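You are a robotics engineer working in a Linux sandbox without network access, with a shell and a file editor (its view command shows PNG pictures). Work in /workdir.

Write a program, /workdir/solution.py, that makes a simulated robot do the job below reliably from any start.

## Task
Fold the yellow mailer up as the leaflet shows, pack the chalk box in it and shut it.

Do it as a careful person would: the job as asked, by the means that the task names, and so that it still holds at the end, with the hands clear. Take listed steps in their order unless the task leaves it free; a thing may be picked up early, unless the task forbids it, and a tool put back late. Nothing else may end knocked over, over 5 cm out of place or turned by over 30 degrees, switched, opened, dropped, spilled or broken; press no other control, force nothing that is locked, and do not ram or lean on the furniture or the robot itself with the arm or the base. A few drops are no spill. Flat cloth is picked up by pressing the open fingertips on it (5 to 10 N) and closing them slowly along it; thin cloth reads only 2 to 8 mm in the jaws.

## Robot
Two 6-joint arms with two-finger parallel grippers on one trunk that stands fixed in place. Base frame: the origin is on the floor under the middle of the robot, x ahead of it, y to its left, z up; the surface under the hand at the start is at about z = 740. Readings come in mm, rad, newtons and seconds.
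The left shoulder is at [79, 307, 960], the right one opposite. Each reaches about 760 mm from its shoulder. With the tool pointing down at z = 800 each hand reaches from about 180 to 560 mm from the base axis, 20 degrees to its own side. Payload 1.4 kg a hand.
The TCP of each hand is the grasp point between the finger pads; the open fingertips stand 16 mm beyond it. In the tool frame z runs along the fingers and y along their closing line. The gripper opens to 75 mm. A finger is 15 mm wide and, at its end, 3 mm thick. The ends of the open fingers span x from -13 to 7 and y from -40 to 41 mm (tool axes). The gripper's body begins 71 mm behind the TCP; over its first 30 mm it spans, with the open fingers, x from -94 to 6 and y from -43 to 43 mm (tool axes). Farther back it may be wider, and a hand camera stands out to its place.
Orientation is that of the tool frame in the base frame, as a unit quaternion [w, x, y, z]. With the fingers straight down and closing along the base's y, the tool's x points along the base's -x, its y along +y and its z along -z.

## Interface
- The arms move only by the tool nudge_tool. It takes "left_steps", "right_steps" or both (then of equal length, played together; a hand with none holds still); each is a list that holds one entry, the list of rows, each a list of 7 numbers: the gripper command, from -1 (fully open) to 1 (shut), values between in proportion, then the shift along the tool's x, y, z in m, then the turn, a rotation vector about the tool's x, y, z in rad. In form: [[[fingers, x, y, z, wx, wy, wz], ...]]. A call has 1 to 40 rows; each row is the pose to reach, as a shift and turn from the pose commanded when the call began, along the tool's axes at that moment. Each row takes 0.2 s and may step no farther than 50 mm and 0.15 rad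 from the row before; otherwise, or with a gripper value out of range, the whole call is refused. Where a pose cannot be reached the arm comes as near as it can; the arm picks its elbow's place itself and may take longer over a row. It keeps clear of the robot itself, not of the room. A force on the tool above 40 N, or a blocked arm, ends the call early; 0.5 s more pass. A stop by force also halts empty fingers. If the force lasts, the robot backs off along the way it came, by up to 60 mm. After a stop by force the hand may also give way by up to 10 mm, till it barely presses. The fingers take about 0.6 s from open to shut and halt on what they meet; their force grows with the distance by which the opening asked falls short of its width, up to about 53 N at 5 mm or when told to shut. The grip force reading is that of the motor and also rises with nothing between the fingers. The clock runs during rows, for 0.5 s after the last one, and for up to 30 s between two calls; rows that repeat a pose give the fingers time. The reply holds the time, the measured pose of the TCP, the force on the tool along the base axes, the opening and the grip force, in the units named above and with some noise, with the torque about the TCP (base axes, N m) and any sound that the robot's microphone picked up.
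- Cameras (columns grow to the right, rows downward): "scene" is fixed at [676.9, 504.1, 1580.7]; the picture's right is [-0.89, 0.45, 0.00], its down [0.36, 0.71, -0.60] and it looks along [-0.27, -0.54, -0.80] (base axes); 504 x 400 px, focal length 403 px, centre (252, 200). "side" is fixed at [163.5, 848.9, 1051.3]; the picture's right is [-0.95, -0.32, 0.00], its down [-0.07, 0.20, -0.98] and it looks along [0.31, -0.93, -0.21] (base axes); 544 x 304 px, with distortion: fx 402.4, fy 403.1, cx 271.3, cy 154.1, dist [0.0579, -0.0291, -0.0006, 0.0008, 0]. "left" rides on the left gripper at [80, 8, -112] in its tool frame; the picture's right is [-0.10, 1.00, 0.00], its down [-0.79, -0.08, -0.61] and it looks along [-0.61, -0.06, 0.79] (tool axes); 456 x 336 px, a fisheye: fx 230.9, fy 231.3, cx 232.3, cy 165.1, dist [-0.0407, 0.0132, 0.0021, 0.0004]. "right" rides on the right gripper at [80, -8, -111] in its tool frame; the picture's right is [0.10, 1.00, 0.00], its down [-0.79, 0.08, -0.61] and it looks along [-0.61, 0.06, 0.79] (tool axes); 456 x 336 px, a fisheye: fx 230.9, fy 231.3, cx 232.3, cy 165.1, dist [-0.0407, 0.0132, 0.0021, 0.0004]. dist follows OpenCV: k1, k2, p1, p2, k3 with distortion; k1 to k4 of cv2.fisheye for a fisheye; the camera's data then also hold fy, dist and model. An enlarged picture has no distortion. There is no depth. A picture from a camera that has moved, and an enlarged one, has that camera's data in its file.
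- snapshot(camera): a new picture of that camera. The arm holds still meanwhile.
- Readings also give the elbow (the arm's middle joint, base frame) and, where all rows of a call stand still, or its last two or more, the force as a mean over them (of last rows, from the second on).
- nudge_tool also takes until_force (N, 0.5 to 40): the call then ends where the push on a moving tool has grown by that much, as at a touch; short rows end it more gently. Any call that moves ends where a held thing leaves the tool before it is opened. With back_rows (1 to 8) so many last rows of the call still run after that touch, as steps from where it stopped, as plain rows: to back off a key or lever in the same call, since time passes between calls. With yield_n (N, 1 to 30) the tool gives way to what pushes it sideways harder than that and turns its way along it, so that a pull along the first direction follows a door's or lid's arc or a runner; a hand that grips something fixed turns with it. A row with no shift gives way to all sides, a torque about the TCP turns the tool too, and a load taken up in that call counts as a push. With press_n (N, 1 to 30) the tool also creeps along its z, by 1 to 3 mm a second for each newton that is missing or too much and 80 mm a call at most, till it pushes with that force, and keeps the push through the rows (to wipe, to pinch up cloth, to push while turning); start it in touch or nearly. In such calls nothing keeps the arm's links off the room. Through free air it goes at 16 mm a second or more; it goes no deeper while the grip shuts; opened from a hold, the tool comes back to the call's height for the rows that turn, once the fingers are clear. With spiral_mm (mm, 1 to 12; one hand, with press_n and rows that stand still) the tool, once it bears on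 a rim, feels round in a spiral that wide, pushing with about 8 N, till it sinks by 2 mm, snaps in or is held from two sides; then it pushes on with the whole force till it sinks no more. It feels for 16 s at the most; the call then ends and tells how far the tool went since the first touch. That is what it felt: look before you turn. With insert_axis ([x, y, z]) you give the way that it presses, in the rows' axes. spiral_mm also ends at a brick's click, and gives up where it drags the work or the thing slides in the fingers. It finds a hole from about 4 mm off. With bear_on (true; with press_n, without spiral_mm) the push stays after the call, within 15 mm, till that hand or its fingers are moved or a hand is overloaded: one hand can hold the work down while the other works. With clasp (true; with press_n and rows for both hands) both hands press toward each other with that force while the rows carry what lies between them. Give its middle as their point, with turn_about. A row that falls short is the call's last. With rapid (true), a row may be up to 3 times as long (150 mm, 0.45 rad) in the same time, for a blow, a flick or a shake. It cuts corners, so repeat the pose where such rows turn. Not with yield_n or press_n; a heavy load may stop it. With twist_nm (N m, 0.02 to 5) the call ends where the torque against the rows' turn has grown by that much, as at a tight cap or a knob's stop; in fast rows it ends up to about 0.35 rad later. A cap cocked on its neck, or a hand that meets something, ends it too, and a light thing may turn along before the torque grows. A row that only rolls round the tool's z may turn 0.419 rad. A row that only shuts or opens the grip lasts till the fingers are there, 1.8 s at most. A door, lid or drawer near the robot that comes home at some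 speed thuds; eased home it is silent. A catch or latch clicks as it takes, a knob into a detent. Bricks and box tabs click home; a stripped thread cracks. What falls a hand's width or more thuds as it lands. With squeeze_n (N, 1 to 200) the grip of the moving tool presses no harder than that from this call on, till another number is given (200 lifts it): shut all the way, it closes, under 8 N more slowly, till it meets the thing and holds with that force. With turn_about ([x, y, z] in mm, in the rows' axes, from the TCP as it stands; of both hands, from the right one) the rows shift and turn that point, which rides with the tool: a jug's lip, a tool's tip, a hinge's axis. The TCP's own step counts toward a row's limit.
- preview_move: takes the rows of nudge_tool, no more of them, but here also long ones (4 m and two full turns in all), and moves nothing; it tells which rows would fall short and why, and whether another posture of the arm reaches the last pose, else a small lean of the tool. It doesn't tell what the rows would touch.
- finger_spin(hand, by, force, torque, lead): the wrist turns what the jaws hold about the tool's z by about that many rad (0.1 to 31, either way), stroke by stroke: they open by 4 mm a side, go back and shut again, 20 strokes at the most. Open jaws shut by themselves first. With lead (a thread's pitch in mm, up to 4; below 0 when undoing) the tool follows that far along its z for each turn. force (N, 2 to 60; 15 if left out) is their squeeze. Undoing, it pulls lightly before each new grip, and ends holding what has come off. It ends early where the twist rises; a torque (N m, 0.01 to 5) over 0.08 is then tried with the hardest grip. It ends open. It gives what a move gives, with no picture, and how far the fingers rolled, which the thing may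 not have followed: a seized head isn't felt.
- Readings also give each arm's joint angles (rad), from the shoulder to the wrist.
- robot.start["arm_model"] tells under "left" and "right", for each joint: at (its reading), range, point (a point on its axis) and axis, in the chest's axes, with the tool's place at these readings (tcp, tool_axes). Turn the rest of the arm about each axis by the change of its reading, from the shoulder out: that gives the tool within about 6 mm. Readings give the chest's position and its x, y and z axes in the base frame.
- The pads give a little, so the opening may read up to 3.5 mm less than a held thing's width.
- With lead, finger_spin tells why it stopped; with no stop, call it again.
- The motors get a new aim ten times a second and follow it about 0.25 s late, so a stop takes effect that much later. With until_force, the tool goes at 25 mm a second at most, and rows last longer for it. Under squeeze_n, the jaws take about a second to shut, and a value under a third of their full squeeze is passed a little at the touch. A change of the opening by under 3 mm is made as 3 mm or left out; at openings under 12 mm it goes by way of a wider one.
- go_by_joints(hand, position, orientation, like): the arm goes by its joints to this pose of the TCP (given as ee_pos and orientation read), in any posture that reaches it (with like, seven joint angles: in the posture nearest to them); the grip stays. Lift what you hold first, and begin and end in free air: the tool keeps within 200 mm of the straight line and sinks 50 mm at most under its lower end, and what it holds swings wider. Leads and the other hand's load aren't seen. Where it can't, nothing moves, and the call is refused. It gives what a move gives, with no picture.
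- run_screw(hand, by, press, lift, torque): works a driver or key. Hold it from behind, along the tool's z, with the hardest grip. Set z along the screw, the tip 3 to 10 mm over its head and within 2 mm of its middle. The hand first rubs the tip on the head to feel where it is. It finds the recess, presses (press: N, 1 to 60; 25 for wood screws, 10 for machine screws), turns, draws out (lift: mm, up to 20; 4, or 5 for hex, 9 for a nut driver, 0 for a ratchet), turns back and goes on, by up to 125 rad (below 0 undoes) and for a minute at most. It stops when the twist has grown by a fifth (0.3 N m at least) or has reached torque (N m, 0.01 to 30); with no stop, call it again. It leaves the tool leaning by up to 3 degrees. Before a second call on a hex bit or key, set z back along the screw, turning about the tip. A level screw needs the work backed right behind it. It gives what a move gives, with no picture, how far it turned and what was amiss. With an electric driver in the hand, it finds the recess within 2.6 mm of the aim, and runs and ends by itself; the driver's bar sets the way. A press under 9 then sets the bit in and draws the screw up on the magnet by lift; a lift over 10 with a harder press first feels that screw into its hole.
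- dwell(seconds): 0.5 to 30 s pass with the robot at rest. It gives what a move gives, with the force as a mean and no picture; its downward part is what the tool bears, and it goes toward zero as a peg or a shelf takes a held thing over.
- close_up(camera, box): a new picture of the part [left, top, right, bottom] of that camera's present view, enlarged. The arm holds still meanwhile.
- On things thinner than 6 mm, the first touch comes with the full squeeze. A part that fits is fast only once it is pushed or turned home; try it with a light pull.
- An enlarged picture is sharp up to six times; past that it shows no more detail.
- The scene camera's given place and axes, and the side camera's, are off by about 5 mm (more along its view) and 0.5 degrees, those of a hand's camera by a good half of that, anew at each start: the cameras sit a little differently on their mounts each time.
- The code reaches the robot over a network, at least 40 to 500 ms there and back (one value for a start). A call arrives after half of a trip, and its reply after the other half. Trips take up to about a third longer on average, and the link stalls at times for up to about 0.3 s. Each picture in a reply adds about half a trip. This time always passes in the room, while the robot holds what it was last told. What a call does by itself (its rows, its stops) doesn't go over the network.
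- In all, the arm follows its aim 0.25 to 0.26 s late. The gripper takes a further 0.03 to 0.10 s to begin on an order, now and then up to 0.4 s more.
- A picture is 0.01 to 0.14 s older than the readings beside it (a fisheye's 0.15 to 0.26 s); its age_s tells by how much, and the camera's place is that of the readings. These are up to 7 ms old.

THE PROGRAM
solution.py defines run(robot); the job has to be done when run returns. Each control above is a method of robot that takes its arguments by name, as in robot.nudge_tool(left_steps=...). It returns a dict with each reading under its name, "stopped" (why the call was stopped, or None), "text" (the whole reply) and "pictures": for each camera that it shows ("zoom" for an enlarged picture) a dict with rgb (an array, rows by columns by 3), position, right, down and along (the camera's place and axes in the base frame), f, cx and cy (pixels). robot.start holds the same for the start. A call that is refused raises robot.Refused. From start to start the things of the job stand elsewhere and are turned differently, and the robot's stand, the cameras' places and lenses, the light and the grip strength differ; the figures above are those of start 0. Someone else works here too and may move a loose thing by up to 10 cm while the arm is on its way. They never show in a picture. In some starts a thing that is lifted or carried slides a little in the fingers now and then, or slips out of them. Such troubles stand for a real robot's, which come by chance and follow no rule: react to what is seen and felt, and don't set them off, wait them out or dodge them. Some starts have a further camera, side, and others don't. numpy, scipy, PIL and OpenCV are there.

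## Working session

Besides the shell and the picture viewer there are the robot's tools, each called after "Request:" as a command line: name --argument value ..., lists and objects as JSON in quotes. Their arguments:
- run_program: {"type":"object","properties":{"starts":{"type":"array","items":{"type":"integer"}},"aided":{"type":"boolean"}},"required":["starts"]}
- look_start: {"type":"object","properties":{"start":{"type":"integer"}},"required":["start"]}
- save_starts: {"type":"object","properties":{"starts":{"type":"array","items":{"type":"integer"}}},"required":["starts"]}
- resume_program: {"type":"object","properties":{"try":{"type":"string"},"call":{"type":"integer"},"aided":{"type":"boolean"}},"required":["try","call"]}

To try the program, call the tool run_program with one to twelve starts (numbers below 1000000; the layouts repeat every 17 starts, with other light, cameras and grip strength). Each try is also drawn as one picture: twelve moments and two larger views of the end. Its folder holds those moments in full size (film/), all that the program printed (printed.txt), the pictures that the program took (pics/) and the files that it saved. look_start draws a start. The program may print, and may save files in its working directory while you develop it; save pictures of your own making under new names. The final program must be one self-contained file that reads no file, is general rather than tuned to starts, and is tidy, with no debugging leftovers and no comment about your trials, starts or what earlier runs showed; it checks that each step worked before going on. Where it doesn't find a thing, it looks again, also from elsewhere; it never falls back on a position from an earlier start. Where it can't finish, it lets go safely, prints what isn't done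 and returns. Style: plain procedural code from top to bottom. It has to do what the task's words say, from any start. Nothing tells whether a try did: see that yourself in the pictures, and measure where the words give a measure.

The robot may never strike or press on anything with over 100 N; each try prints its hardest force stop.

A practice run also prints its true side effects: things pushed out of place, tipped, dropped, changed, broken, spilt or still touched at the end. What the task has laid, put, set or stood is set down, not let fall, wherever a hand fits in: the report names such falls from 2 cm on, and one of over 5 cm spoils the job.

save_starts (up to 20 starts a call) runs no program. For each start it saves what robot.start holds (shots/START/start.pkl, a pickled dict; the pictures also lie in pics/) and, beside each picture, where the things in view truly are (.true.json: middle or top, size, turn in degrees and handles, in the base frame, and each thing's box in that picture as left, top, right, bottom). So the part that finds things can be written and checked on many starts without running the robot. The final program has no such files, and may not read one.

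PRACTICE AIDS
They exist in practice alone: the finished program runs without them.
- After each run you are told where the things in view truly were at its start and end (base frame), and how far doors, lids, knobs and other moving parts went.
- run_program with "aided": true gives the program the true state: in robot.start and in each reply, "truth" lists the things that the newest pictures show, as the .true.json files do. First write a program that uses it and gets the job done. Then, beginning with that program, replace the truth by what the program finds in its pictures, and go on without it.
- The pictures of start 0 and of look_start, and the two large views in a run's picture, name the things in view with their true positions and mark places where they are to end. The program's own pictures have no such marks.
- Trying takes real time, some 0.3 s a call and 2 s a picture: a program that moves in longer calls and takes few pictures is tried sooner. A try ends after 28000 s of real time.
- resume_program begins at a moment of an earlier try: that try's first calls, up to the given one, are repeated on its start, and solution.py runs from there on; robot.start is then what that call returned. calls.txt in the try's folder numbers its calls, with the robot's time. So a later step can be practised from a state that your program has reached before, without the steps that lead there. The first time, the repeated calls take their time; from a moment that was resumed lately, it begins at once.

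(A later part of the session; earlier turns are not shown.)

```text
truly, at the end (base frame, mm): yellow mailer middle [393.0, 8.0, 741.0], turned -90.0 degrees; chalk box middle [408.0, -4.0, 754.0], turned 93.0 degrees; yellow mailer inside top [397.0, 8.0, 742.0], turned -90.0 degrees; yellow mailer left wall top middle [393.0, 102.0, 793.0], turned to 91.8 degrees (shut 90.0, open 0.0); yellow mailer right wall top middle [392.0, -86.0, 793.0], turned to 89.3 degrees (shut 90.0, open 0.0); yellow mailer left front ear middle [361.0, 102.0, 766.0], turned to 89.5 degrees (shut 90.0, open 0.0); yellow mailer left outer wall middle [393.0, 104.0, 767.0], turned to 89.5 degrees (shut 90.0, open 0.0); yellow mailer right front ear middle [360.0, -86.0, 766.0], turned to 89.5 degrees (shut 90.0, open 0.0); yellow mailer left inner wall middle [393.0, 99.0, 767.0], turned to 87.4 degrees (shut 90.0, open 0.0); yellow mailer left lid wing middle [391.0, 92.0, 772.0], turned to 101.3 degrees (shut 90.0, open 0.0); yellow mailer right outer wall middle [392.0, -88.0, 767.0], turned to 89.5 degrees (shut 90.0, open 0.0); yellow mailer right inner wall middle [392.0, -83.0, 768.0], turned to 89.9 degrees (shut 90.0, open 0.0); yellow mailer right lid wing middle [390.0, -76.0, 772.0], turned to 101.1 degrees (shut 90.0, open 0.0); yellow mailer left back ear middle [424.0, 101.0, 765.0], turned to 89.5 degrees (shut 90.0, open 0.0); yellow mailer right back ear middle [423.0, -86.0, 765.0], turned to 89.5 degrees (shut 90.0, open 0.0); tennis ball middle [558.0, 439.0, 773.0], turned 123.0 degrees
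truly, parts that move: yellow mailer back wall turns from 90 (shut) to 0 (open) degrees: -0 at the start, -0.1 to 149.2 on the way, 91.4 at the end; yellow mailer left outer wall turns from 90 (shut) to 0 (open) degrees: -0 at the start, -0.2 to 90.5 on the way, 89.5 at the end; yellow mailer left back ear turns from 90 (shut) to 0 (open) degrees: 0 at the start, -21.3 to 144.3 on the way, 89.5 at the end; yellow mailer front wall turns from 90 (shut) to 0 (open) degrees: 0 at the start, 0 to 154.8 on the way, 89 at the end; yellow mailer lid turns from 90 (shut) to 0 (open) degrees: -0 at the start, -10.2 to 90.7 on the way, 90.7 at the end; yellow mailer left wall top turns from 90 (shut) to 0 (open) degrees: 0 at the start, -0.9 to 100.3 on the way, 91.8 at the end; yellow mailer right back ear turns from 90 (shut) to 0 (open) degrees: 0 at the start, -21.3 to 148.7 on the way, 89.5 at the end; yellow mailer right outer wall turns from 90 (shut) to 0 (open) degrees: 0 at the start, -0.2 to 90.5 on the way, 89.5 at the end
The chalk box is packed and the mailer is shut.

start 203: the program ran to its end; ended at 1394 s after 572 calls; force stops 0; side effects: none; picture: runs/071_start203/film.png
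truly, at the start (base frame, mm): yellow mailer middle [341.0, 119.0, 741.0], turned -111.0 degrees; chalk box middle [399.0, -85.0, 753.0], turned -126.0 degrees; yellow mailer inside top [345.0, 118.0, 742.0], turned -111.0 degrees; yellow mailer front wall middle [265.0, 149.0, 741.0], turned to 0.0 degrees (shut 90.0, open 0.0); yellow mailer left front ear middle [309.0, 258.0, 741.0], turned to -0.0 degrees (shut 90.0, open 0.0); yellow mailer left outer wall middle [385.0, 233.0, 741.0], turned to 0.0 degrees (shut 90.0, open 0.0); yellow mailer left wall top middle [396.0, 259.0, 741.0], turned to 0.0 degrees (shut 90.0, open 0.0); yellow mailer right front ear middle [223.0, 39.0, 741.0], turned to -0.0 degrees (shut 90.0, open 0.0); yellow mailer back wall middle [417.0, 89.0, 741.0], turned to -0.0 degrees (shut 90.0, open 0.0); yellow mailer left inner wall middle [406.0, 285.0, 741.0], turned to 0.0 degrees (shut 90.0, open 0.0); yellow mailer right outer wall middle [296.0, 6.0, 741.0], turned to 0.0 degrees (shut 90.0, open 0.0); yellow mailer left back ear middle [459.0, 200.0, 741.0], turned to 0.0 degrees (shut 90.0, open 0.0); yellow mailer right wall top middle [286.0, -21.0, 741.0], turned to -0.0 degrees (shut 90.0, open 0.0); yellow mailer right back ear middle [373.0, -20.0, 741.0], turned to 0.0 degrees (shut 90.0, open 0.0); yellow mailer right inner wall middle [276.0, -47.0, 741.0], turned to -0.0 degrees (shut 90.0, open 0.0); yellow mailer lid middle [493.0, 60.0, 741.0], turned to 0.0 degrees (shut 90.0, open 0.0)
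truly, at the end (base frame, mm): yellow mailer middle [399.0, 3.0, 741.0], turned -90.0 degrees; chalk box middle [403.0, -11.0, 754.0], turned -90.0 degrees; yellow mailer inside top [403.0, 3.0, 742.0], turned -90.0 degrees; yellow mailer left wall top middle [398.0, 97.0, 793.0], turned to 90.7 degrees (shut 90.0, open 0.0); yellow mailer left front ear middle [367.0, 97.0, 766.0], turned to 89.5 degrees (shut 90.0, open 0.0); yellow mailer right wall top middle [400.0, -90.0, 793.0], turned to 92.3 degrees (shut 90.0, open 0.0); yellow mailer left outer wall middle [398.0, 99.0, 767.0], turned to 89.5 degrees (shut 90.0, open 0.0); tennis ball middle [500.0, 493.0, 773.0], turned 82.0 degrees; yellow mailer left inner wall middle [399.0, 94.0, 767.0], turned to 88.5 degrees (shut 90.0, open 0.0); yellow mailer right front ear middle [368.0, -91.0, 766.0], turned to 89.5 degrees (shut 90.0, open 0.0); yellow mailer left lid wing middle [397.0, 87.0, 772.0], turned to 101.0 degrees (shut 90.0, open 0.0); yellow mailer right outer wall middle [400.0, -93.0, 767.0], turned to 89.5 degrees (shut 90.0, open 0.0); yellow mailer left back ear middle [429.0, 97.0, 765.0], turned to 89.5 degrees (shut 90.0, open 0.0); yellow mailer right inner wall middle [400.0, -88.0, 767.0], turned to 86.9 degrees (shut 90.0, open 0.0); yellow mailer right lid wing middle [398.0, -80.0, 772.0], turned to 101.1 degrees (shut 90.0, open 0.0); yellow mailer right back ear middle [431.0, -90.0, 765.0], turned to 89.5 degrees (shut 90.0, open 0.0)
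truly, parts that move: yellow mailer front wall turns from 90 (shut) to 0 (open) degrees: 0 at the start, 0 to 153.2 on the way, 89 at the end; yellow mailer left front ear turns from 90 (shut) to 0 (open) degrees: -0 at the start, -43.6 to 149.8 on the way, 89.5 at the end; yellow mailer left outer wall turns from 90 (shut) to 0 (open) degrees: 0 at the start, -0.2 to 90.5 on the way, 89.5 at the end; yellow mailer left wall top turns from 90 (shut) to 0 (open) degrees: 0 at the start, -0.3 to 101.2 on the way, 90.7 at the end; yellow mailer right front ear turns from 90 (shut) to 0 (open) degrees: -0 at the start, -43.6 to 149.4 on the way, 89.5 at the end; yellow mailer back wall turns from 90 (shut) to 0 (open) degrees: -0 at the start, -0.2 to 150.4 on the way, 91.4 at the end; yellow mailer left inner wall turns from 90 (shut) to 0 (open) degrees: 0 at the start, 0 to 105.4 on the way, 88.5 at the end; yellow mailer right outer wall turns from 90 (shut) to 0 (open) degrees: 0 at the start, -0.2 to 90.5 on the way, 89.5 at the end
The chalk box is packed and the mailer is shut.

start 204: the program ran to its end; ended at 1565 s after 612 calls; force stops 1, the hardest at 40 N; side effects: none; picture: runs/071_start204/film.png
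truly, at the start (base frame, mm): yellow mailer middle [360.0, -37.0, 741.0], turned -73.0 degrees; chalk box middle [449.0, -312.0, 752.0], turned -96.0 degrees; yellow mailer inside top [363.0, -36.0, 742.0], turned -73.0 degrees; yellow mailer left front ear middle [248.0, 52.0, 741.0], turned to -0.0 degrees (shut 90.0, open 0.0); yellow mailer left outer wall middle [323.0, 80.0, 741.0], turned to 0.0 degrees (shut 90.0, open 0.0); yellow mailer left wall top middle [315.0, 107.0, 741.0], turned to 0.0 degrees (shut 90.0, open 0.0); yellow mailer left inner wall middle [307.0, 133.0, 741.0], turned to 0.0 degrees (shut 90.0, open 0.0); yellow mailer front wall middle [282.0, -61.0, 741.0], turned to 0.0 degrees (shut 90.0, open 0.0); yellow mailer left back ear middle [401.0, 100.0, 741.0], turned to 0.0 degrees (shut 90.0, open 0.0); yellow mailer back wall middle [438.0, -12.0, 741.0], turned to -0.0 degrees (shut 90.0, open 0.0); yellow mailer right front ear middle [318.0, -173.0, 741.0], turned to -0.0 degrees (shut 90.0, open 0.0); yellow mailer left lid wing middle [486.0, 114.0, 741.0], turned to 0.0 degrees (shut 90.0, open 0.0); yellow mailer right outer wall middle [396.0, -153.0, 741.0], turned to 0.0 degrees (shut 90.0, open 0.0); yellow mailer lid middle [515.0, 12.0, 741.0], turned to -0.0 degrees (shut 90.0, open 0.0); yellow mailer right wall top middle [404.0, -180.0, 741.0], turned to 0.0 degrees (shut 90.0, open 0.0); yellow mailer right back ear middle [471.0, -125.0, 741.0], turned to 0.0 degrees (shut 90.0, open 0.0)
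truly, at the end (base frame, mm): yellow mailer middle [411.0, 4.0, 741.0], turned -89.0 degrees; chalk box middle [414.0, -14.0, 754.0], turned -88.0 degrees; yellow mailer inside top [415.0, 4.0, 742.0], turned -89.0 degrees; yellow mailer left wall top middle [408.0, 97.0, 793.0], turned to 94.8 degrees (shut 90.0, open 0.0); tennis ball middle [537.0, 387.0, 773.0], turned 82.0 degrees; yellow mailer right wall top middle [413.0, -90.0, 793.0], turned to 94.6 degrees (shut 90.0, open 0.0); yellow mailer left front ear middle [376.0, 96.0, 766.0], turned to 89.5 degrees (shut 90.0, open 0.0); yellow mailer right front ear middle [381.0, -91.0, 766.0], turned to 89.5 degrees (shut 90.0, open 0.0); yellow mailer left outer wall middle [408.0, 100.0, 767.0], turned to 89.5 degrees (shut 90.0, open 0.0); yellow mailer left inner wall middle [408.0, 94.0, 767.0], turned to 84.4 degrees (shut 90.0, open 0.0); yellow mailer left lid wing middle [407.0, 90.0, 772.0], turned to 94.2 degrees (shut 90.0, open 0.0); yellow mailer right outer wall middle [413.0, -92.0, 767.0], turned to 89.5 degrees (shut 90.0, open 0.0); yellow mailer right inner wall middle [413.0, -87.0, 767.0], turned to 84.6 degrees (shut 90.0, open 0.0); yellow mailer right lid wing middle [411.0, -82.0, 772.0], turned to 94.9 degrees (shut 90.0, open 0.0); yellow mailer left back ear middle [439.0, 98.0, 765.0], turned to 89.5 degrees (shut 90.0, open 0.0); yellow mailer right back ear middle [444.0, -89.0, 765.0], turned to 89.5 degrees (shut 90.0, open 0.0)
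truly, parts that move: yellow mailer left front ear turns from 90 (shut) to 0 (open) degrees: -0 at the start, -42.9 to 147.6 on the way, 89.5 at the end; yellow mailer left outer wall turns from 90 (shut) to 0 (open) degrees: 0 at the start, -0.2 to 90.5 on the way, 89.5 at the end; yellow mailer left wall top turns from 90 (shut) to 0 (open) degrees: 0 at the start, -0.8 to 100 on the way, 94.8 at the end; yellow mailer left inner wall turns from 90 (shut) to 0 (open) degrees: 0 at the start, -0.6 to 105.2 on the way, 84.4 at the end; yellow mailer front wall turns from 90 (shut) to 0 (open) degrees: 0 at the start, 0 to 152.9 on the way, 89.1 at the end; yellow mailer left back ear turns from 90 (shut) to 0 (open) degrees: 0 at the start, -31.5 to 150.1 on the way, 89.5 at the end; yellow mailer back wall turns from 90 (shut) to 0 (open) degrees: -0 at the start, -0.2 to 153.3 on the way, 91.4 at the end; yellow mailer right front ear turns from 90 (shut) to 0 (open) degrees: -0 at the start, -42.9 to 148.9 on the way, 89.5 at the end
Trying again: the arm was stopped: stopped in row 3 (right hand): the force on the tool passed its limit
The chalk box is packed and the mailer is shut.

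start 205: the program ran to its end; ended at 1695 s after 601 calls; force stops 1, the hardest at 40 N; side effects: none; picture: runs/071_start205/film.png
truly, at the start (base frame, mm): yellow mailer middle [265.0, 226.0, 741.0], turned -117.0 degrees; chalk box middle [259.0, -53.0, 752.0], turned 126.0 degrees; yellow mailer inside top [269.0, 224.0, 742.0], turned -117.0 degrees; yellow mailer right back ear middle [283.0, 84.0, 741.0], turned to 0.0 degrees (shut 90.0, open 0.0); yellow mailer right wall top middle [196.0, 92.0, 741.0], turned to 0.0 degrees (shut 90.0, open 0.0); yellow mailer right inner wall middle [184.0, 67.0, 741.0], turned to 0.0 degrees (shut 90.0, open 0.0); yellow mailer right outer wall middle [209.0, 117.0, 741.0], turned to 0.0 degrees (shut 90.0, open 0.0); yellow mailer right lid wing middle [363.0, 55.0, 741.0], turned to 0.0 degrees (shut 90.0, open 0.0); yellow mailer back wall middle [338.0, 188.0, 741.0], turned to -0.0 degrees (shut 90.0, open 0.0); yellow mailer right front ear middle [140.0, 158.0, 741.0], turned to -0.0 degrees (shut 90.0, open 0.0); yellow mailer lid middle [410.0, 151.0, 741.0], turned to -0.0 degrees (shut 90.0, open 0.0); yellow mailer left front ear middle [247.0, 367.0, 741.0], turned to -0.0 degrees (shut 90.0, open 0.0); yellow mailer left wall top middle [334.0, 359.0, 741.0], turned to 0.0 degrees (shut 90.0, open 0.0); yellow mailer left outer wall middle [321.0, 334.0, 741.0], turned to 0.0 degrees (shut 90.0, open 0.0); yellow mailer left inner wall middle [347.0, 384.0, 741.0], turned to 0.0 degrees (shut 90.0, open 0.0); yellow mailer tuck flap middle [479.0, 115.0, 741.0], turned to -0.0 degrees (shut 90.0, open 0.0)
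truly, at the end (base frame, mm): yellow mailer middle [408.0, -6.0, 741.0], turned -90.0 degrees; chalk box middle [411.0, -25.0, 754.0], turned 91.0 degrees; yellow mailer inside top [412.0, -6.0, 742.0], turned -90.0 degrees; yellow mailer left wall top middle [407.0, 87.0, 793.0], turned to 88.5 degrees (shut 90.0, open 0.0); yellow mailer right wall top middle [408.0, -100.0, 793.0], turned to 89.2 degrees (shut 90.0, open 0.0); yellow mailer left front ear middle [375.0, 87.0, 766.0], turned to 89.5 degrees (shut 90.0, open 0.0); yellow mailer left outer wall middle [407.0, 90.0, 767.0], turned to 89.5 degrees (shut 90.0, open 0.0); yellow mailer left inner wall middle [407.0, 84.0, 768.0], turned to 90.7 degrees (shut 90.0, open 0.0); yellow mailer left lid wing middle [406.0, 79.0, 772.0], turned to 94.9 degrees (shut 90.0, open 0.0); yellow mailer right outer wall middle [408.0, -103.0, 767.0], turned to 89.5 degrees (shut 90.0, open 0.0); yellow mailer right inner wall middle [408.0, -97.0, 768.0], turned to 90.0 degrees (shut 90.0, open 0.0); yellow mailer right lid wing middle [407.0, -92.0, 772.0], turned to 95.4 degrees (shut 90.0, open 0.0); tennis ball middle [499.0, 516.0, 773.0], turned 91.0 degrees; yellow mailer left back ear middle [438.0, 87.0, 765.0], turned to 89.5 degrees (shut 90.0, open 0.0); yellow mailer right back ear middle [439.0, -100.0, 765.0], turned to 89.5 degrees (shut 90.0, open 0.0); yellow mailer lid middle [408.0, -6.0, 791.0], turned to 90.8 degrees (shut 90.0, open 0.0)
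truly, parts that move: yellow mailer right back ear turns from 90 (shut) to 0 (open) degrees: 0 at the start, -29.2 to 149.6 on the way, 89.5 at the end; yellow mailer right wall top turns from 90 (shut) to 0 (open) degrees: 0 at the start, 0 to 100.7 on the way, 89.2 at the end; yellow mailer right inner wall turns from 90 (shut) to 0 (open) degrees: 0 at the start, -0.4 to 106.3 on the way, 90 at the end; yellow mailer right outer wall turns from 90 (shut) to 0 (open) degrees: 0 at the start, -0.2 to 90.5 on the way, 89.5 at the end; yellow mailer right lid wing turns from 90 (shut) to 0 (open) degrees: 0 at the start, 0 to 172.1 on the way, 95.4 at the end; yellow mailer back wall turns from 90 (shut) to 0 (open) degrees: -0 at the start, -0.2 to 152.9 on the way, 91.3 at the end; yellow mailer right front ear turns from 90 (shut) to 0 (open) degrees: -0 at the start, -65.3 to 151.7 on the way, 89.5 at the end; yellow mailer lid turns from 90 (shut) to 0 (open) degrees: -0 at the start, -11.8 to 90.8 on the way, 90.8 at the end
Trying again: the arm was stopped: stopped in row 5 (right hand): the force on the tool passed its limit
Trying again: the back wall is not upright
The chalk box is packed and the mailer is shut.

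start 206: the program ran to its end; ended at 1604 s after 618 calls; force stops 0; side effects: none; picture: runs/071_start206/film.png
truly, at the start (base frame, mm): yellow mailer middle [349.0, 116.0, 741.0], turned -104.0 degrees; chalk box middle [375.0, -218.0, 752.0], turned -179.0 degrees; yellow mailer inside top [353.0, 115.0, 742.0], turned -104.0 degrees; yellow mailer left outer wall middle [379.0, 234.0, 741.0], turned to 0.0 degrees (shut 90.0, open 0.0); yellow mailer left wall top middle [386.0, 262.0, 741.0], turned to 0.0 degrees (shut 90.0, open 0.0); yellow mailer left front ear middle [300.0, 250.0, 741.0], turned to -0.0 degrees (shut 90.0, open 0.0); yellow mailer left inner wall middle [393.0, 289.0, 741.0], turned to 0.0 degrees (shut 90.0, open 0.0); yellow mailer left back ear middle [456.0, 211.0, 741.0], turned to 0.0 degrees (shut 90.0, open 0.0); yellow mailer front wall middle [270.0, 137.0, 741.0], turned to 0.0 degrees (shut 90.0, open 0.0); yellow mailer back wall middle [428.0, 96.0, 741.0], turned to -0.0 degrees (shut 90.0, open 0.0); yellow mailer left lid wing middle [535.0, 179.0, 741.0], turned to 0.0 degrees (shut 90.0, open 0.0); yellow mailer lid middle [507.0, 76.0, 741.0], turned to -0.0 degrees (shut 90.0, open 0.0); yellow mailer right outer wall middle [319.0, -2.0, 741.0], turned to 0.0 degrees (shut 90.0, open 0.0); yellow mailer right front ear middle [242.0, 22.0, 741.0], turned to -0.0 degrees (shut 90.0, open 0.0); yellow mailer right back ear middle [398.0, -18.0, 741.0], turned to 0.0 degrees (shut 90.0, open 0.0); yellow mailer right wall top middle [312.0, -29.0, 741.0], turned to 0.0 degrees (shut 90.0, open 0.0)
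truly, at the end (base frame, mm): yellow mailer middle [407.0, 13.0, 741.0], turned -89.0 degrees; chalk box middle [411.0, -4.0, 754.0], turned -89.0 degrees; yellow mailer inside top [411.0, 13.0, 742.0], turned -89.0 degrees; yellow mailer left wall top middle [404.0, 107.0, 793.0], turned to 90.7 degrees (shut 90.0, open 0.0); yellow mailer right wall top middle [409.0, -80.0, 793.0], turned to 88.6 degrees (shut 90.0, open 0.0); yellow mailer left front ear middle [372.0, 106.0, 766.0], turned to 89.5 degrees (shut 90.0, open 0.0); yellow mailer left outer wall middle [404.0, 109.0, 767.0], turned to 89.5 degrees (shut 90.0, open 0.0); yellow mailer right front ear middle [377.0, -81.0, 766.0], turned to 89.5 degrees (shut 90.0, open 0.0); yellow mailer left inner wall middle [404.0, 104.0, 767.0], turned to 88.5 degrees (shut 90.0, open 0.0); yellow mailer left lid wing middle [403.0, 99.0, 772.0], turned to 95.2 degrees (shut 90.0, open 0.0); yellow mailer right outer wall middle [409.0, -83.0, 767.0], turned to 89.5 degrees (shut 90.0, open 0.0); yellow mailer right inner wall middle [409.0, -78.0, 768.0], turned to 90.6 degrees (shut 90.0, open 0.0); yellow mailer right lid wing middle [407.0, -73.0, 772.0], turned to 94.2 degrees (shut 90.0, open 0.0); yellow mailer left back ear middle [435.0, 108.0, 765.0], turned to 89.5 degrees (shut 90.0, open 0.0); yellow mailer right back ear middle [440.0, -79.0, 765.0], turned to 89.5 degrees (shut 90.0, open 0.0); tennis ball middle [570.0, 460.0, 773.0], turned 113.0 degrees
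truly, parts that move: yellow mailer left outer wall turns from 90 (shut) to 0 (open) degrees: 0 at the start, -0.2 to 90.6 on the way, 89.5 at the end; yellow mailer left wall top turns from 90 (shut) to 0 (open) degrees: 0 at the start, -0.9 to 103.2 on the way, 90.7 at the end; yellow mailer left front ear turns from 90 (shut) to 0 (open) degrees: -0 at the start, -46.7 to 149.2 on the way, 89.5 at the end; yellow mailer left inner wall turns from 90 (shut) to 0 (open) degrees: 0 at the start, -0.3 to 109.2 on the way, 88.5 at the end; yellow mailer left back ear turns from 90 (shut) to 0 (open) degrees: 0 at the start, -19 to 145.7 on the way, 89.5 at the end; yellow mailer front wall turns from 90 (shut) to 0 (open) degrees: 0 at the start, -0.2 to 153.4 on the way, 89 at the end; yellow mailer back wall turns from 90 (shut) to 0 (open) degrees: -0 at the start, -0.2 to 148.4 on the way, 91.4 at the end; yellow mailer left lid wing turns from 90 (shut) to 0 (open) degrees: 0 at the start, 0 to 172.1 on the way, 95.2 at the end
Trying again: the edge of the front panel has not come up
The chalk box is packed and the mailer is shut.

start 207: the program ran to its end; ended at 1443 s after 571 calls; force stops 0; side effects: none; picture: runs/071_start207/film.png
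truly, at the start (base frame, mm): yellow mailer middle [247.0, 77.0, 741.0], turned -91.0 degrees; chalk box middle [404.0, -200.0, 752.0], turned 35.0 degrees; yellow mailer inside top [251.0, 77.0, 742.0], turned -91.0 degrees; yellow mailer back wall middle [329.0, 75.0, 741.0], turned to -0.0 degrees (shut 90.0, open 0.0); yellow mailer left back ear middle [331.0, 192.0, 741.0], turned to 0.0 degrees (shut 90.0, open 0.0); yellow mailer left outer wall middle [251.0, 199.0, 741.0], turned to 0.0 degrees (shut 90.0, open 0.0); yellow mailer lid middle [410.0, 73.0, 741.0], turned to -0.0 degrees (shut 90.0, open 0.0); yellow mailer left lid wing middle [415.0, 179.0, 741.0], turned to 0.0 degrees (shut 90.0, open 0.0); yellow mailer left wall top middle [251.0, 227.0, 741.0], turned to 0.0 degrees (shut 90.0, open 0.0); yellow mailer left inner wall middle [252.0, 255.0, 741.0], turned to 0.0 degrees (shut 90.0, open 0.0); yellow mailer front wall middle [166.0, 79.0, 741.0], turned to 0.0 degrees (shut 90.0, open 0.0); yellow mailer left front ear middle [170.0, 197.0, 741.0], turned to -0.0 degrees (shut 90.0, open 0.0); yellow mailer right back ear middle [325.0, -43.0, 741.0], turned to 0.0 degrees (shut 90.0, open 0.0); yellow mailer tuck flap middle [488.0, 71.0, 741.0], turned to -0.0 degrees (shut 90.0, open 0.0); yellow mailer right outer wall middle [244.0, -45.0, 741.0], turned to 0.0 degrees (shut 90.0, open 0.0); yellow mailer right lid wing middle [410.0, -34.0, 741.0], turned to 0.0 degrees (shut 90.0, open 0.0)
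truly, at the end (base frame, mm): yellow mailer middle [416.0, 3.0, 741.0], turned -91.0 degrees; chalk box middle [417.0, -12.0, 754.0], turned 87.0 degrees; yellow mailer inside top [420.0, 3.0, 742.0], turned -91.0 degrees; tennis ball middle [486.0, 395.0, 773.0], turned 95.0 degrees; yellow mailer left wall top middle [418.0, 97.0, 793.0], turned to 89.8 degrees (shut 90.0, open 0.0); yellow mailer right wall top middle [415.0, -90.0, 793.0], turned to 93.9 degrees (shut 90.0, open 0.0); yellow mailer left outer wall middle [418.0, 99.0, 767.0], turned to 89.5 degrees (shut 90.0, open 0.0); yellow mailer right outer wall middle [415.0, -93.0, 767.0], turned to 89.5 degrees (shut 90.0, open 0.0); yellow mailer left inner wall middle [418.0, 94.0, 768.0], turned to 89.4 degrees (shut 90.0, open 0.0); yellow mailer left lid wing middle [416.0, 87.0, 772.0], turned to 100.8 degrees (shut 90.0, open 0.0); yellow mailer right inner wall middle [415.0, -87.0, 767.0], turned to 85.3 degrees (shut 90.0, open 0.0); yellow mailer right lid wing middle [414.0, -80.0, 772.0], turned to 100.8 degrees (shut 90.0, open 0.0); yellow mailer left back ear middle [449.0, 97.0, 765.0], turned to 89.5 degrees (shut 90.0, open 0.0); yellow mailer right back ear middle [446.0, -91.0, 765.0], turned to 89.5 degrees (shut 90.0, open 0.0); bed knob middle [234.0, 615.0, 753.0], turned 90.0 degrees; yellow mailer front wall middle [360.0, 4.0, 767.0], turned to 89.1 degrees (shut 90.0, open 0.0)
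truly, parts that move: yellow mailer back wall turns from 90 (shut) to 0 (open) degrees: -0 at the start, -0.2 to 149.9 on the way, 91.4 at the end; yellow mailer left back ear turns from 90 (shut) to 0 (open) degrees: 0 at the start, -23.1 to 151.2 on the way, 89.5 at the end; yellow mailer left outer wall turns from 90 (shut) to 0 (open) degrees: 0 at the start, -0.3 to 90.6 on the way, 89.5 at the end; yellow mailer lid turns from 90 (shut) to 0 (open) degrees: -0 at the start, -6.6 to 90.8 on the way, 90.8 at the end; yellow mailer left lid wing turns from 90 (shut) to 0 (open) degrees: 0 at the start, 0 to 172.1 on the way, 100.8 at the end; yellow mailer left wall top turns from 90 (shut) to 0 (open) degrees: 0 at the start, -0.5 to 99.9 on the way, 89.8 at the end; yellow mailer left inner wall turns from 90 (shut) to 0 (open) degrees: 0 at the start, -0.8 to 108.1 on the way, 89.4 at the end; yellow mailer front wall turns from 90 (shut) to 0 (open) degrees: 0 at the start, 0 to 151.8 on the way, 89.1 at the end
The chalk box is packed and the mailer is shut.

start 208: the program ran to its end; ended at 1463 s after 623 calls; force stops 1, the hardest at 40 N; side effects: none; picture: runs/071_start208/film.png
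truly, at the start (base frame, mm): yellow mailer middle [339.0, 160.0, 741.0], turned -64.0 degrees; chalk box middle [338.0, -99.0, 752.0], turned 33.0 degrees; yellow mailer inside top [342.0, 161.0, 742.0], turned -64.0 degrees; yellow mailer left back ear middle [360.0, 301.0, 741.0], turned to 0.0 degrees (shut 90.0, open 0.0); yellow mailer left lid wing middle [441.0, 327.0, 741.0], turned to 0.0 degrees (shut 90.0, open 0.0); yellow mailer left outer wall middle [286.0, 270.0, 741.0], turned to 0.0 degrees (shut 90.0, open 0.0); yellow mailer left wall top middle [274.0, 295.0, 741.0], turned to 0.0 degrees (shut 90.0, open 0.0); yellow mailer left inner wall middle [261.0, 320.0, 741.0], turned to 0.0 degrees (shut 90.0, open 0.0); yellow mailer back wall middle [413.0, 195.0, 741.0], turned to -0.0 degrees (shut 90.0, open 0.0); yellow mailer lid middle [486.0, 230.0, 741.0], turned to -0.0 degrees (shut 90.0, open 0.0); yellow mailer right front ear middle [317.0, 19.0, 741.0], turned to -0.0 degrees (shut 90.0, open 0.0); yellow mailer left front ear middle [215.0, 231.0, 741.0], turned to -0.0 degrees (shut 90.0, open 0.0); yellow mailer tuck flap middle [556.0, 264.0, 741.0], turned to -0.0 degrees (shut 90.0, open 0.0); yellow mailer right inner wall middle [416.0, -1.0, 741.0], turned to 0.0 degrees (shut 90.0, open 0.0); yellow mailer right wall top middle [404.0, 24.0, 741.0], turned to 0.0 degrees (shut 90.0, open 0.0); yellow mailer right outer wall middle [392.0, 50.0, 741.0], turned to 0.0 degrees (shut 90.0, open 0.0)
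truly, at the end (base frame, mm): yellow mailer middle [402.0, 11.0, 741.0], turned -89.0 degrees; chalk box middle [406.0, -3.0, 754.0], turned 90.0 degrees; yellow mailer inside top [406.0, 11.0, 742.0], turned -89.0 degrees; yellow mailer left wall top middle [400.0, 105.0, 793.0], turned to 90.5 degrees (shut 90.0, open 0.0); yellow mailer left front ear middle [368.0, 104.0, 766.0], turned to 89.5 degrees (shut 90.0, open 0.0); yellow mailer right wall top middle [403.0, -83.0, 793.0], turned to 92.8 degrees (shut 90.0, open 0.0); yellow mailer left outer wall middle [400.0, 107.0, 767.0], turned to 89.5 degrees (shut 90.0, open 0.0); yellow mailer left inner wall middle [400.0, 102.0, 767.0], turned to 88.7 degrees (shut 90.0, open 0.0); yellow mailer right front ear middle [372.0, -83.0, 766.0], turned to 89.5 degrees (shut 90.0, open 0.0); yellow mailer left lid wing middle [399.0, 95.0, 772.0], turned to 100.7 degrees (shut 90.0, open 0.0); yellow mailer right outer wall middle [404.0, -85.0, 767.0], turned to 89.5 degrees (shut 90.0, open 0.0); yellow mailer left back ear middle [431.0, 105.0, 765.0], turned to 89.5 degrees (shut 90.0, open 0.0); yellow mailer right inner wall middle [403.0, -80.0, 767.0], turned to 86.4 degrees (shut 90.0, open 0.0); yellow mailer right lid wing middle [402.0, -73.0, 772.0], turned to 100.4 degrees (shut 90.0, open 0.0); yellow mailer right back ear middle [434.0, -82.0, 765.0], turned to 89.5 degrees (shut 90.0, open 0.0); yellow mailer lid middle [402.0, 11.0, 791.0], turned to 90.7 degrees (shut 90.0, open 0.0)
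truly, parts that move: yellow mailer left back ear turns from 90 (shut) to 0 (open) degrees: 0 at the start, -25.2 to 146.9 on the way, 89.5 at the end; yellow mailer left lid wing turns from 90 (shut) to 0 (open) degrees: 0 at the start, 0 to 172.1 on the way, 100.7 at the end; yellow mailer left outer wall turns from 90 (shut) to 0 (open) degrees: 0 at the start, -0.2 to 90.5 on the way, 89.5 at the end; yellow mailer left wall top turns from 90 (shut) to 0 (open) degrees: 0 at the start, -1.5 to 100.5 on the way, 90.5 at the end; yellow mailer left inner wall turns from 90 (shut) to 0 (open) degrees: 0 at the start, -0.3 to 105.6 on the way, 88.7 at the end; yellow mailer back wall turns from 90 (shut) to 0 (open) degrees: -0 at the start, -0.2 to 150.5 on the way, 91.4 at the end; yellow mailer lid turns from 90 (shut) to 0 (open) degrees: -0 at the start, -14.2 to 90.7 on the way, 90.7 at the end; yellow mailer right front ear turns from 90 (shut) to 0 (open) degrees: -0 at the start, -30.4 to 150.4 on the way, 89.5 at the end
Trying again: the edge of the flap panel has not come up
Trying again: the arm was stopped: stopped in row 3 (right hand): the force on the tool passed its limit
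The chalk box is packed and the mailer is shut.

start 209: the program ran to its end; ended at 1651 s after 594 calls; force stops 0; side effects: none; picture: runs/071_start209/film.png
truly, at the start (base frame, mm): yellow mailer middle [456.0, 195.0, 741.0], turned -60.0 degrees; chalk box middle [515.0, -186.0, 752.0], turned 64.0 degrees; yellow mailer inside top [459.0, 197.0, 742.0], turned -60.0 degrees; yellow mailer left front ear middle [327.0, 257.0, 741.0], turned to -0.0 degrees (shut 90.0, open 0.0); yellow mailer front wall middle [385.0, 154.0, 741.0], turned to 0.0 degrees (shut 90.0, open 0.0); yellow mailer left outer wall middle [395.0, 300.0, 741.0], turned to -0.0 degrees (shut 90.0, open 0.0); yellow mailer left wall top middle [381.0, 325.0, 741.0], turned to 0.0 degrees (shut 90.0, open 0.0); yellow mailer left inner wall middle [367.0, 349.0, 741.0], turned to 0.0 degrees (shut 90.0, open 0.0); yellow mailer left back ear middle [466.0, 337.0, 741.0], turned to 0.0 degrees (shut 90.0, open 0.0); yellow mailer back wall middle [527.0, 236.0, 741.0], turned to -0.0 degrees (shut 90.0, open 0.0); yellow mailer right front ear middle [445.0, 53.0, 741.0], turned to -0.0 degrees (shut 90.0, open 0.0); yellow mailer right outer wall middle [517.0, 89.0, 741.0], turned to 0.0 degrees (shut 90.0, open 0.0); yellow mailer left lid wing middle [545.0, 370.0, 741.0], turned to 0.0 degrees (shut 90.0, open 0.0); yellow mailer right wall top middle [531.0, 65.0, 741.0], turned to 0.0 degrees (shut 90.0, open 0.0); yellow mailer lid middle [597.0, 276.0, 741.0], turned to -0.0 degrees (shut 90.0, open 0.0); yellow mailer right back ear middle [584.0, 133.0, 741.0], turned to 0.0 degrees (shut 90.0, open 0.0)
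truly, at the end (base frame, mm): yellow mailer middle [413.0, 16.0, 741.0], turned -89.0 degrees; chalk box middle [415.0, -2.0, 754.0], turned 90.0 degrees; yellow mailer inside top [417.0, 16.0, 742.0], turned -89.0 degrees; yellow mailer left wall top middle [411.0, 110.0, 793.0], turned to 89.8 degrees (shut 90.0, open 0.0); yellow mailer left front ear middle [379.0, 109.0, 766.0], turned to 89.5 degrees (shut 90.0, open 0.0); yellow mailer left outer wall middle [411.0, 112.0, 767.0], turned to 89.5 degrees (shut 90.0, open 0.0); yellow mailer left inner wall middle [411.0, 107.0, 768.0], turned to 89.5 degrees (shut 90.0, open 0.0); yellow mailer left lid wing middle [409.0, 100.0, 772.0], turned to 101.2 degrees (shut 90.0, open 0.0); yellow mailer left back ear middle [442.0, 110.0, 765.0], turned to 89.5 degrees (shut 90.0, open 0.0); yellow mailer right wall top middle [415.0, -78.0, 793.0], turned to 89.0 degrees (shut 90.0, open 0.0); yellow mailer right front ear middle [383.0, -78.0, 766.0], turned to 89.5 degrees (shut 90.0, open 0.0); yellow mailer right outer wall middle [415.0, -80.0, 767.0], turned to 89.5 degrees (shut 90.0, open 0.0); yellow mailer right inner wall middle [415.0, -75.0, 768.0], turned to 90.2 degrees (shut 90.0, open 0.0); yellow mailer right lid wing middle [413.0, -68.0, 772.0], turned to 100.9 degrees (shut 90.0, open 0.0); yellow mailer right back ear middle [446.0, -77.0, 765.0], turned to 89.5 degrees (shut 90.0, open 0.0); bed knob middle [384.0, 615.0, 753.0], turned 90.0 degrees
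truly, parts that move: yellow mailer left front ear turns from 90 (shut) to 0 (open) degrees: -0 at the start, -48.7 to 148.3 on the way, 89.5 at the end; yellow mailer front wall turns from 90 (shut) to 0 (open) degrees: 0 at the start, -0.5 to 154.1 on the way, 89 at the end; yellow mailer left outer wall turns from 90 (shut) to 0 (open) degrees: -0 at the start, -1.1 to 90.5 on the way, 89.5 at the end; yellow mailer left wall top turns from 90 (shut) to 0 (open) degrees: 0 at the start, -1 to 99.9 on the way, 89.8 at the end; yellow mailer left inner wall turns from 90 (shut) to 0 (open) degrees: 0 at the start, -0.5 to 107.8 on the way, 89.5 at the end; yellow mailer left back ear turns from 90 (shut) to 0 (open) degrees: 0 at the start, -20.9 to 148.6 on the way, 89.5 at the end; yellow mailer back wall turns from 90 (shut) to 0 (open) degrees: -0 at the start, -0.1 to 149.1 on the way, 91.4 at the end; yellow mailer right front ear turns from 90 (shut) to 0 (open) degrees: -0 at the start, -48.7 to 150.4 on the way, 89.5 at the end
Trying again: the edge of the front panel has not come up
The chalk box is packed and the mailer is shut.

start 213: the program ran to its end; ended at 1423 s after 791 calls; force stops 0; side effects: none; picture: runs/071_start213/film.png
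truly, at the start (base frame, mm): yellow mailer middle [311.0, 85.0, 741.0], turned -86.0 degrees; chalk box middle [305.0, -177.0, 752.0], turned -25.0 degrees; yellow mailer inside top [315.0, 85.0, 742.0], turned -86.0 degrees; yellow mailer right front ear middle [240.0, -39.0, 741.0], turned to -0.0 degrees (shut 90.0, open 0.0); yellow mailer right wall top middle [323.0, -65.0, 741.0], turned to 0.0 degrees (shut 90.0, open 0.0); yellow mailer right inner wall middle [325.0, -93.0, 741.0], turned to 0.0 degrees (shut 90.0, open 0.0); yellow mailer right outer wall middle [321.0, -37.0, 741.0], turned to 0.0 degrees (shut 90.0, open 0.0); yellow mailer left outer wall middle [302.0, 206.0, 741.0], turned to 0.0 degrees (shut 90.0, open 0.0); yellow mailer front wall middle [230.0, 79.0, 741.0], turned to 0.0 degrees (shut 90.0, open 0.0); yellow mailer left wall top middle [299.0, 235.0, 741.0], turned to 0.0 degrees (shut 90.0, open 0.0); yellow mailer left front ear middle [222.0, 196.0, 741.0], turned to -0.0 degrees (shut 90.0, open 0.0); yellow mailer back wall middle [393.0, 91.0, 741.0], turned to -0.0 degrees (shut 90.0, open 0.0); yellow mailer left back ear middle [382.0, 209.0, 741.0], turned to 0.0 degrees (shut 90.0, open 0.0); yellow mailer left inner wall middle [297.0, 262.0, 741.0], turned to 0.0 degrees (shut 90.0, open 0.0); yellow mailer right back ear middle [400.0, -26.0, 741.0], turned to 0.0 degrees (shut 90.0, open 0.0); yellow mailer lid middle [474.0, 97.0, 741.0], turned to -0.0 degrees (shut 90.0, open 0.0)
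truly, at the end (base frame, mm): yellow mailer middle [311.0, 85.0, 741.0], turned -86.0 degrees; chalk box middle [228.0, -198.0, 752.0], turned -25.0 degrees; yellow mailer inside top [315.0, 85.0, 742.0], turned -86.0 degrees; yellow mailer left inner wall middle [297.0, 262.0, 741.0], turned to 0.0 degrees (shut 90.0, open 0.0); yellow mailer left wall top middle [299.0, 235.0, 741.0], turned to 0.0 degrees (shut 90.0, open 0.0); yellow mailer left outer wall middle [302.0, 206.0, 741.0], turned to 0.0 degrees (shut 90.0, open 0.0); yellow mailer left front ear middle [222.0, 196.0, 741.0], turned to -0.0 degrees (shut 90.0, open 0.0); yellow mailer left back ear middle [382.0, 209.0, 741.0], turned to 0.0 degrees (shut 90.0, open 0.0); tennis ball middle [475.0, 411.0, 773.0], turned 74.0 degrees; yellow mailer left lid wing middle [467.0, 204.0, 741.0], turned to 0.0 degrees (shut 90.0, open 0.0); yellow mailer right inner wall middle [325.0, -93.0, 741.0], turned to 0.0 degrees (shut 90.0, open 0.0); yellow mailer front wall middle [230.0, 79.0, 741.0], turned to 0.0 degrees (shut 90.0, open 0.0); yellow mailer back wall middle [393.0, 91.0, 741.0], turned to -0.0 degrees (shut 90.0, open 0.0); yellow mailer right wall top middle [323.0, -65.0, 741.0], turned to 0.0 degrees (shut 90.0, open 0.0); yellow mailer right front ear middle [240.0, -39.0, 741.0], turned to -0.0 degrees (shut 90.0, open 0.0); yellow mailer right outer wall middle [321.0, -37.0, 741.0], turned to 0.0 degrees (shut 90.0, open 0.0)
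truly, parts that move: yellow mailer right front ear turns from 90 (shut) to 0 (open) degrees: -0 at the start, -0 to -0 on the way, -0 at the end; yellow mailer right wall top turns from 90 (shut) to 0 (open) degrees: 0 at the start, 0 to 0 on the way, 0 at the end; yellow mailer right inner wall turns from 90 (shut) to 0 (open) degrees: 0 at the start, 0 to 0 on the way, 0 at the end; yellow mailer right outer wall turns from 90 (shut) to 0 (open) degrees: 0 at the start, 0 to 0 on the way, 0 at the end; yellow mailer left outer wall turns from 90 (shut) to 0 (open) degrees: 0 at the start, 0 to 0 on the way, 0 at the end; yellow mailer front wall turns from 90 (shut) to 0 (open) degrees: 0 at the start, 0 to 0 on the way, 0 at the end; yellow mailer left wall top turns from 90 (shut) to 0 (open) degrees: 0 at the start, 0 to 0 on the way, 0 at the end; yellow mailer left front ear turns from 90 (shut) to 0 (open) degrees: -0 at the start, -0 to -0 on the way, -0 at the end
Trying again: the chalk box is not under the hand
Trying again: the chalk box is not under the hand
Trying again: the chalk box is not under the hand
Trying again: the chalk box is not under the hand
Trying again: the chalk box is not under the hand
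Trying again: the chalk box is not under the hand
The job is not done: the chalk box is not under the hand

start 216: the program ran to its end; ended at 1618 s after 570 calls; force stops 0; side effects: none; picture: runs/071_start216/film.png
truly, at the start (base frame, mm): yellow mailer middle [325.0, 185.0, 741.0], turned -55.0 degrees; chalk box middle [387.0, -152.0, 752.0], turned 139.0 degrees; yellow mailer inside top [328.0, 187.0, 742.0], turned -55.0 degrees; yellow mailer left back ear middle [323.0, 327.0, 741.0], turned to 0.0 degrees (shut 90.0, open 0.0); yellow mailer left lid wing middle [398.0, 367.0, 741.0], turned to 0.0 degrees (shut 90.0, open 0.0); yellow mailer right front ear middle [327.0, 42.0, 741.0], turned to -0.0 degrees (shut 90.0, open 0.0); yellow mailer left outer wall middle [255.0, 285.0, 741.0], turned to 0.0 degrees (shut 90.0, open 0.0); yellow mailer back wall middle [392.0, 232.0, 741.0], turned to -0.0 degrees (shut 90.0, open 0.0); yellow mailer left wall top middle [238.0, 308.0, 741.0], turned to 0.0 degrees (shut 90.0, open 0.0); yellow mailer lid middle [458.0, 278.0, 741.0], turned to -0.0 degrees (shut 90.0, open 0.0); yellow mailer left inner wall middle [222.0, 330.0, 741.0], turned to 0.0 degrees (shut 90.0, open 0.0); yellow mailer front wall middle [258.0, 138.0, 741.0], turned to 0.0 degrees (shut 90.0, open 0.0); yellow mailer right outer wall middle [395.0, 85.0, 741.0], turned to 0.0 degrees (shut 90.0, open 0.0); yellow mailer right wall top middle [411.0, 62.0, 741.0], turned to 0.0 degrees (shut 90.0, open 0.0); yellow mailer right inner wall middle [427.0, 39.0, 741.0], turned to 0.0 degrees (shut 90.0, open 0.0); tennis ball middle [462.0, 499.0, 773.0], turned 105.0 degrees
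truly, at the end (base frame, mm): yellow mailer middle [402.0, 8.0, 741.0], turned -90.0 degrees; chalk box middle [406.0, -6.0, 754.0], turned -93.0 degrees; yellow mailer inside top [406.0, 8.0, 742.0], turned -90.0 degrees; tennis ball middle [462.0, 494.0, 773.0], turned 112.0 degrees; yellow mailer left wall top middle [403.0, 102.0, 793.0], turned to 91.6 degrees (shut 90.0, open 0.0); yellow mailer right wall top middle [402.0, -86.0, 793.0], turned to 90.5 degrees (shut 90.0, open 0.0); yellow mailer left outer wall middle [403.0, 104.0, 767.0], turned to 89.5 degrees (shut 90.0, open 0.0); yellow mailer left inner wall middle [403.0, 99.0, 767.0], turned to 87.6 degrees (shut 90.0, open 0.0); yellow mailer left lid wing middle [401.0, 92.0, 772.0], turned to 101.1 degrees (shut 90.0, open 0.0); yellow mailer right outer wall middle [402.0, -88.0, 767.0], turned to 89.5 degrees (shut 90.0, open 0.0); yellow mailer right inner wall middle [402.0, -83.0, 767.0], turned to 88.7 degrees (shut 90.0, open 0.0); yellow mailer right lid wing middle [400.0, -76.0, 772.0], turned to 101.0 degrees (shut 90.0, open 0.0); yellow mailer lid middle [402.0, 8.0, 791.0], turned to 90.7 degrees (shut 90.0, open 0.0); yellow mailer front wall middle [346.0, 8.0, 767.0], turned to 89.0 degrees (shut 90.0, open 0.0); yellow mailer tuck flap middle [348.0, 8.0, 766.0], turned to 88.8 degrees (shut 90.0, open 0.0); bed knob middle [234.0, 665.0, 753.0], turned 90.0 degrees
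truly, parts that move: yellow mailer left back ear turns from 90 (shut) to 0 (open) degrees: 0 at the start, -29.1 to 151.4 on the way, 89.5 at the end; yellow mailer left lid wing turns from 90 (shut) to 0 (open) degrees: 0 at the start, 0 to 172 on the way, 101.1 at the end; yellow mailer right front ear turns from 90 (shut) to 0 (open) degrees: -0 at the start, -39.8 to 150.8 on the way, 89.5 at the end; yellow mailer left outer wall turns from 90 (shut) to 0 (open) degrees: 0 at the start, -0.2 to 90.5 on the way, 89.5 at the end; yellow mailer back wall turns from 90 (shut) to 0 (open) degrees: -0 at the start, -0.1 to 152.8 on the way, 91.4 at the end; yellow mailer left wall top turns from 90 (shut) to 0 (open) degrees: 0 at the start, -1.5 to 100.3 on the way, 91.6 at the end; yellow mailer lid turns from 90 (shut) to 0 (open) degrees: -0 at the start, -9.7 to 90.7 on the way, 90.7 at the end; yellow mailer left inner wall turns from 90 (shut) to 0 (open) degrees: 0 at the start, -1.1 to 111.2 on the way, 87.6 at the end
The chalk box is packed and the mailer is shut.
```

```bash
cd /workdir; ls runs/071_start213 runs/071_start213/pics | head -80; cat runs/071_start213/printed.txt; cat runs/071_start213/calls.txt | head -80
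```

```text
runs/071_start213:
calls.txt
film
film.png
pics
printed.txt
solution.py

runs/071_start213/pics:
000_left.json
000_left.png
000_right.json
000_right.png
000_scene.json
000_scene.png
000_side.json
000_side.png
001_left.json
001_left.png
002_right.json
002_right.png
005_left.json
005_left.png
006_right.json
006_right.png
009_left.json
009_left.png
010_right.json
010_right.png
013_left.json
013_left.png
014_right.json
014_right.png
017_left.json
017_left.png
018_right.json
018_right.png
021_left.json
021_left.png
022_right.json
022_right.png
025_left.json
025_left.png
026_right.json
026_right.png
029_left.json
029_left.png
030_right.json
030_right.png
033_zoom.json
033_zoom.png
035_right.json
035_right.png
038_right.json
038_right.png
041_right.json
041_right.png
043_right.json
043_right.png
045_right.json
045_right.png
048_right.json
048_right.png
050_right.json
050_right.png
053_right.json
053_right.png
055_right.json
055_right.png
058_right.json
058_right.png
060_right.json
060_right.png
063_right.json
063_right.png
065_right.json
065_right.png
067_right.json
067_right.png
070_right.json
Trying again: the chalk box is not under the hand
Trying again: the chalk box is not under the hand
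Trying again: the chalk box is not under the hand
Trying again: the chalk box is not under the hand
Trying again: the chalk box is not under the hand
Trying again: the chalk box is not under the hand
The job is not done: the chalk box is not under the hand
1 0.3 s snapshot
2 0.8 s snapshot
3 12.6 s nudge_tool
4 12.9 s snapshot
5 13.7 s snapshot
6 18.7 s nudge_tool
7 19.0 s snapshot
8 19.8 s snapshot
9 28.5 s nudge_tool
10 28.8 s snapshot
11 29.7 s snapshot
12 37.2 s nudge_tool
13 37.5 s snapshot
14 38.4 s snapshot
15 44.4 s nudge_tool
16 44.6 s snapshot
17 45.6 s snapshot
18 51.1 s nudge_tool
19 51.3 s snapshot
20 52.3 s snapshot
21 61.6 s nudge_tool
22 61.8 s snapshot
23 62.8 s snapshot
24 93.2 s nudge_tool
25 93.5 s close_up
26 96.5 s nudge_tool
27 96.8 s snapshot
28 102.8 s nudge_tool
29 103.1 s snapshot
30 108.6 s nudge_tool
31 108.9 s snapshot
32 111.4 s nudge_tool
33 111.7 s snapshot
34 113.8 s nudge_tool
35 114.1 s snapshot
36 117.0 s nudge_tool
37 117.2 s snapshot
38 119.8 s nudge_tool
39 120.0 s snapshot
40 123.6 s nudge_tool
41 123.9 s snapshot
42 130.0 s nudge_tool
43 130.3 s snapshot
44 132.9 s nudge_tool
45 133.2 s snapshot
46 135.3 s nudge_tool
47 135.6 s snapshot
48 138.4 s nudge_tool
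49 138.7 s snapshot
50 141.2 s nudge_tool
51 141.4 s snapshot
52 145.0 s nudge_tool
53 145.3 s snapshot
54 151.4 s nudge_tool
55 151.7 s snapshot
56 154.5 s nudge_tool
57 154.8 s snapshot
58 157.0 s nudge_tool
59 157.3 s snapshot
60 159.9 s nudge_tool
61 160.2 s snapshot
62 162.7 s nudge_tool
63 163.0 s snapshot
64 166.6 s nudge_tool
65 166.8 s snapshot
66 172.9 s nudge_tool
67 173.2 s snapshot
68 175.8 s nudge_tool
69 176.1 s snapshot
70 178.3 s nudge_tool
71 178.5 s snapshot
72 181.3 s nudge_tool
73 181.6 s snapshot
74 184.1 s nudge_tool
75 184.3 s snapshot
76 188.0 s nudge_tool
77 188.3 s snapshot
78 190.5 s nudge_tool
79 190.8 s snapshot
80 194.5 s nudge_tool
```

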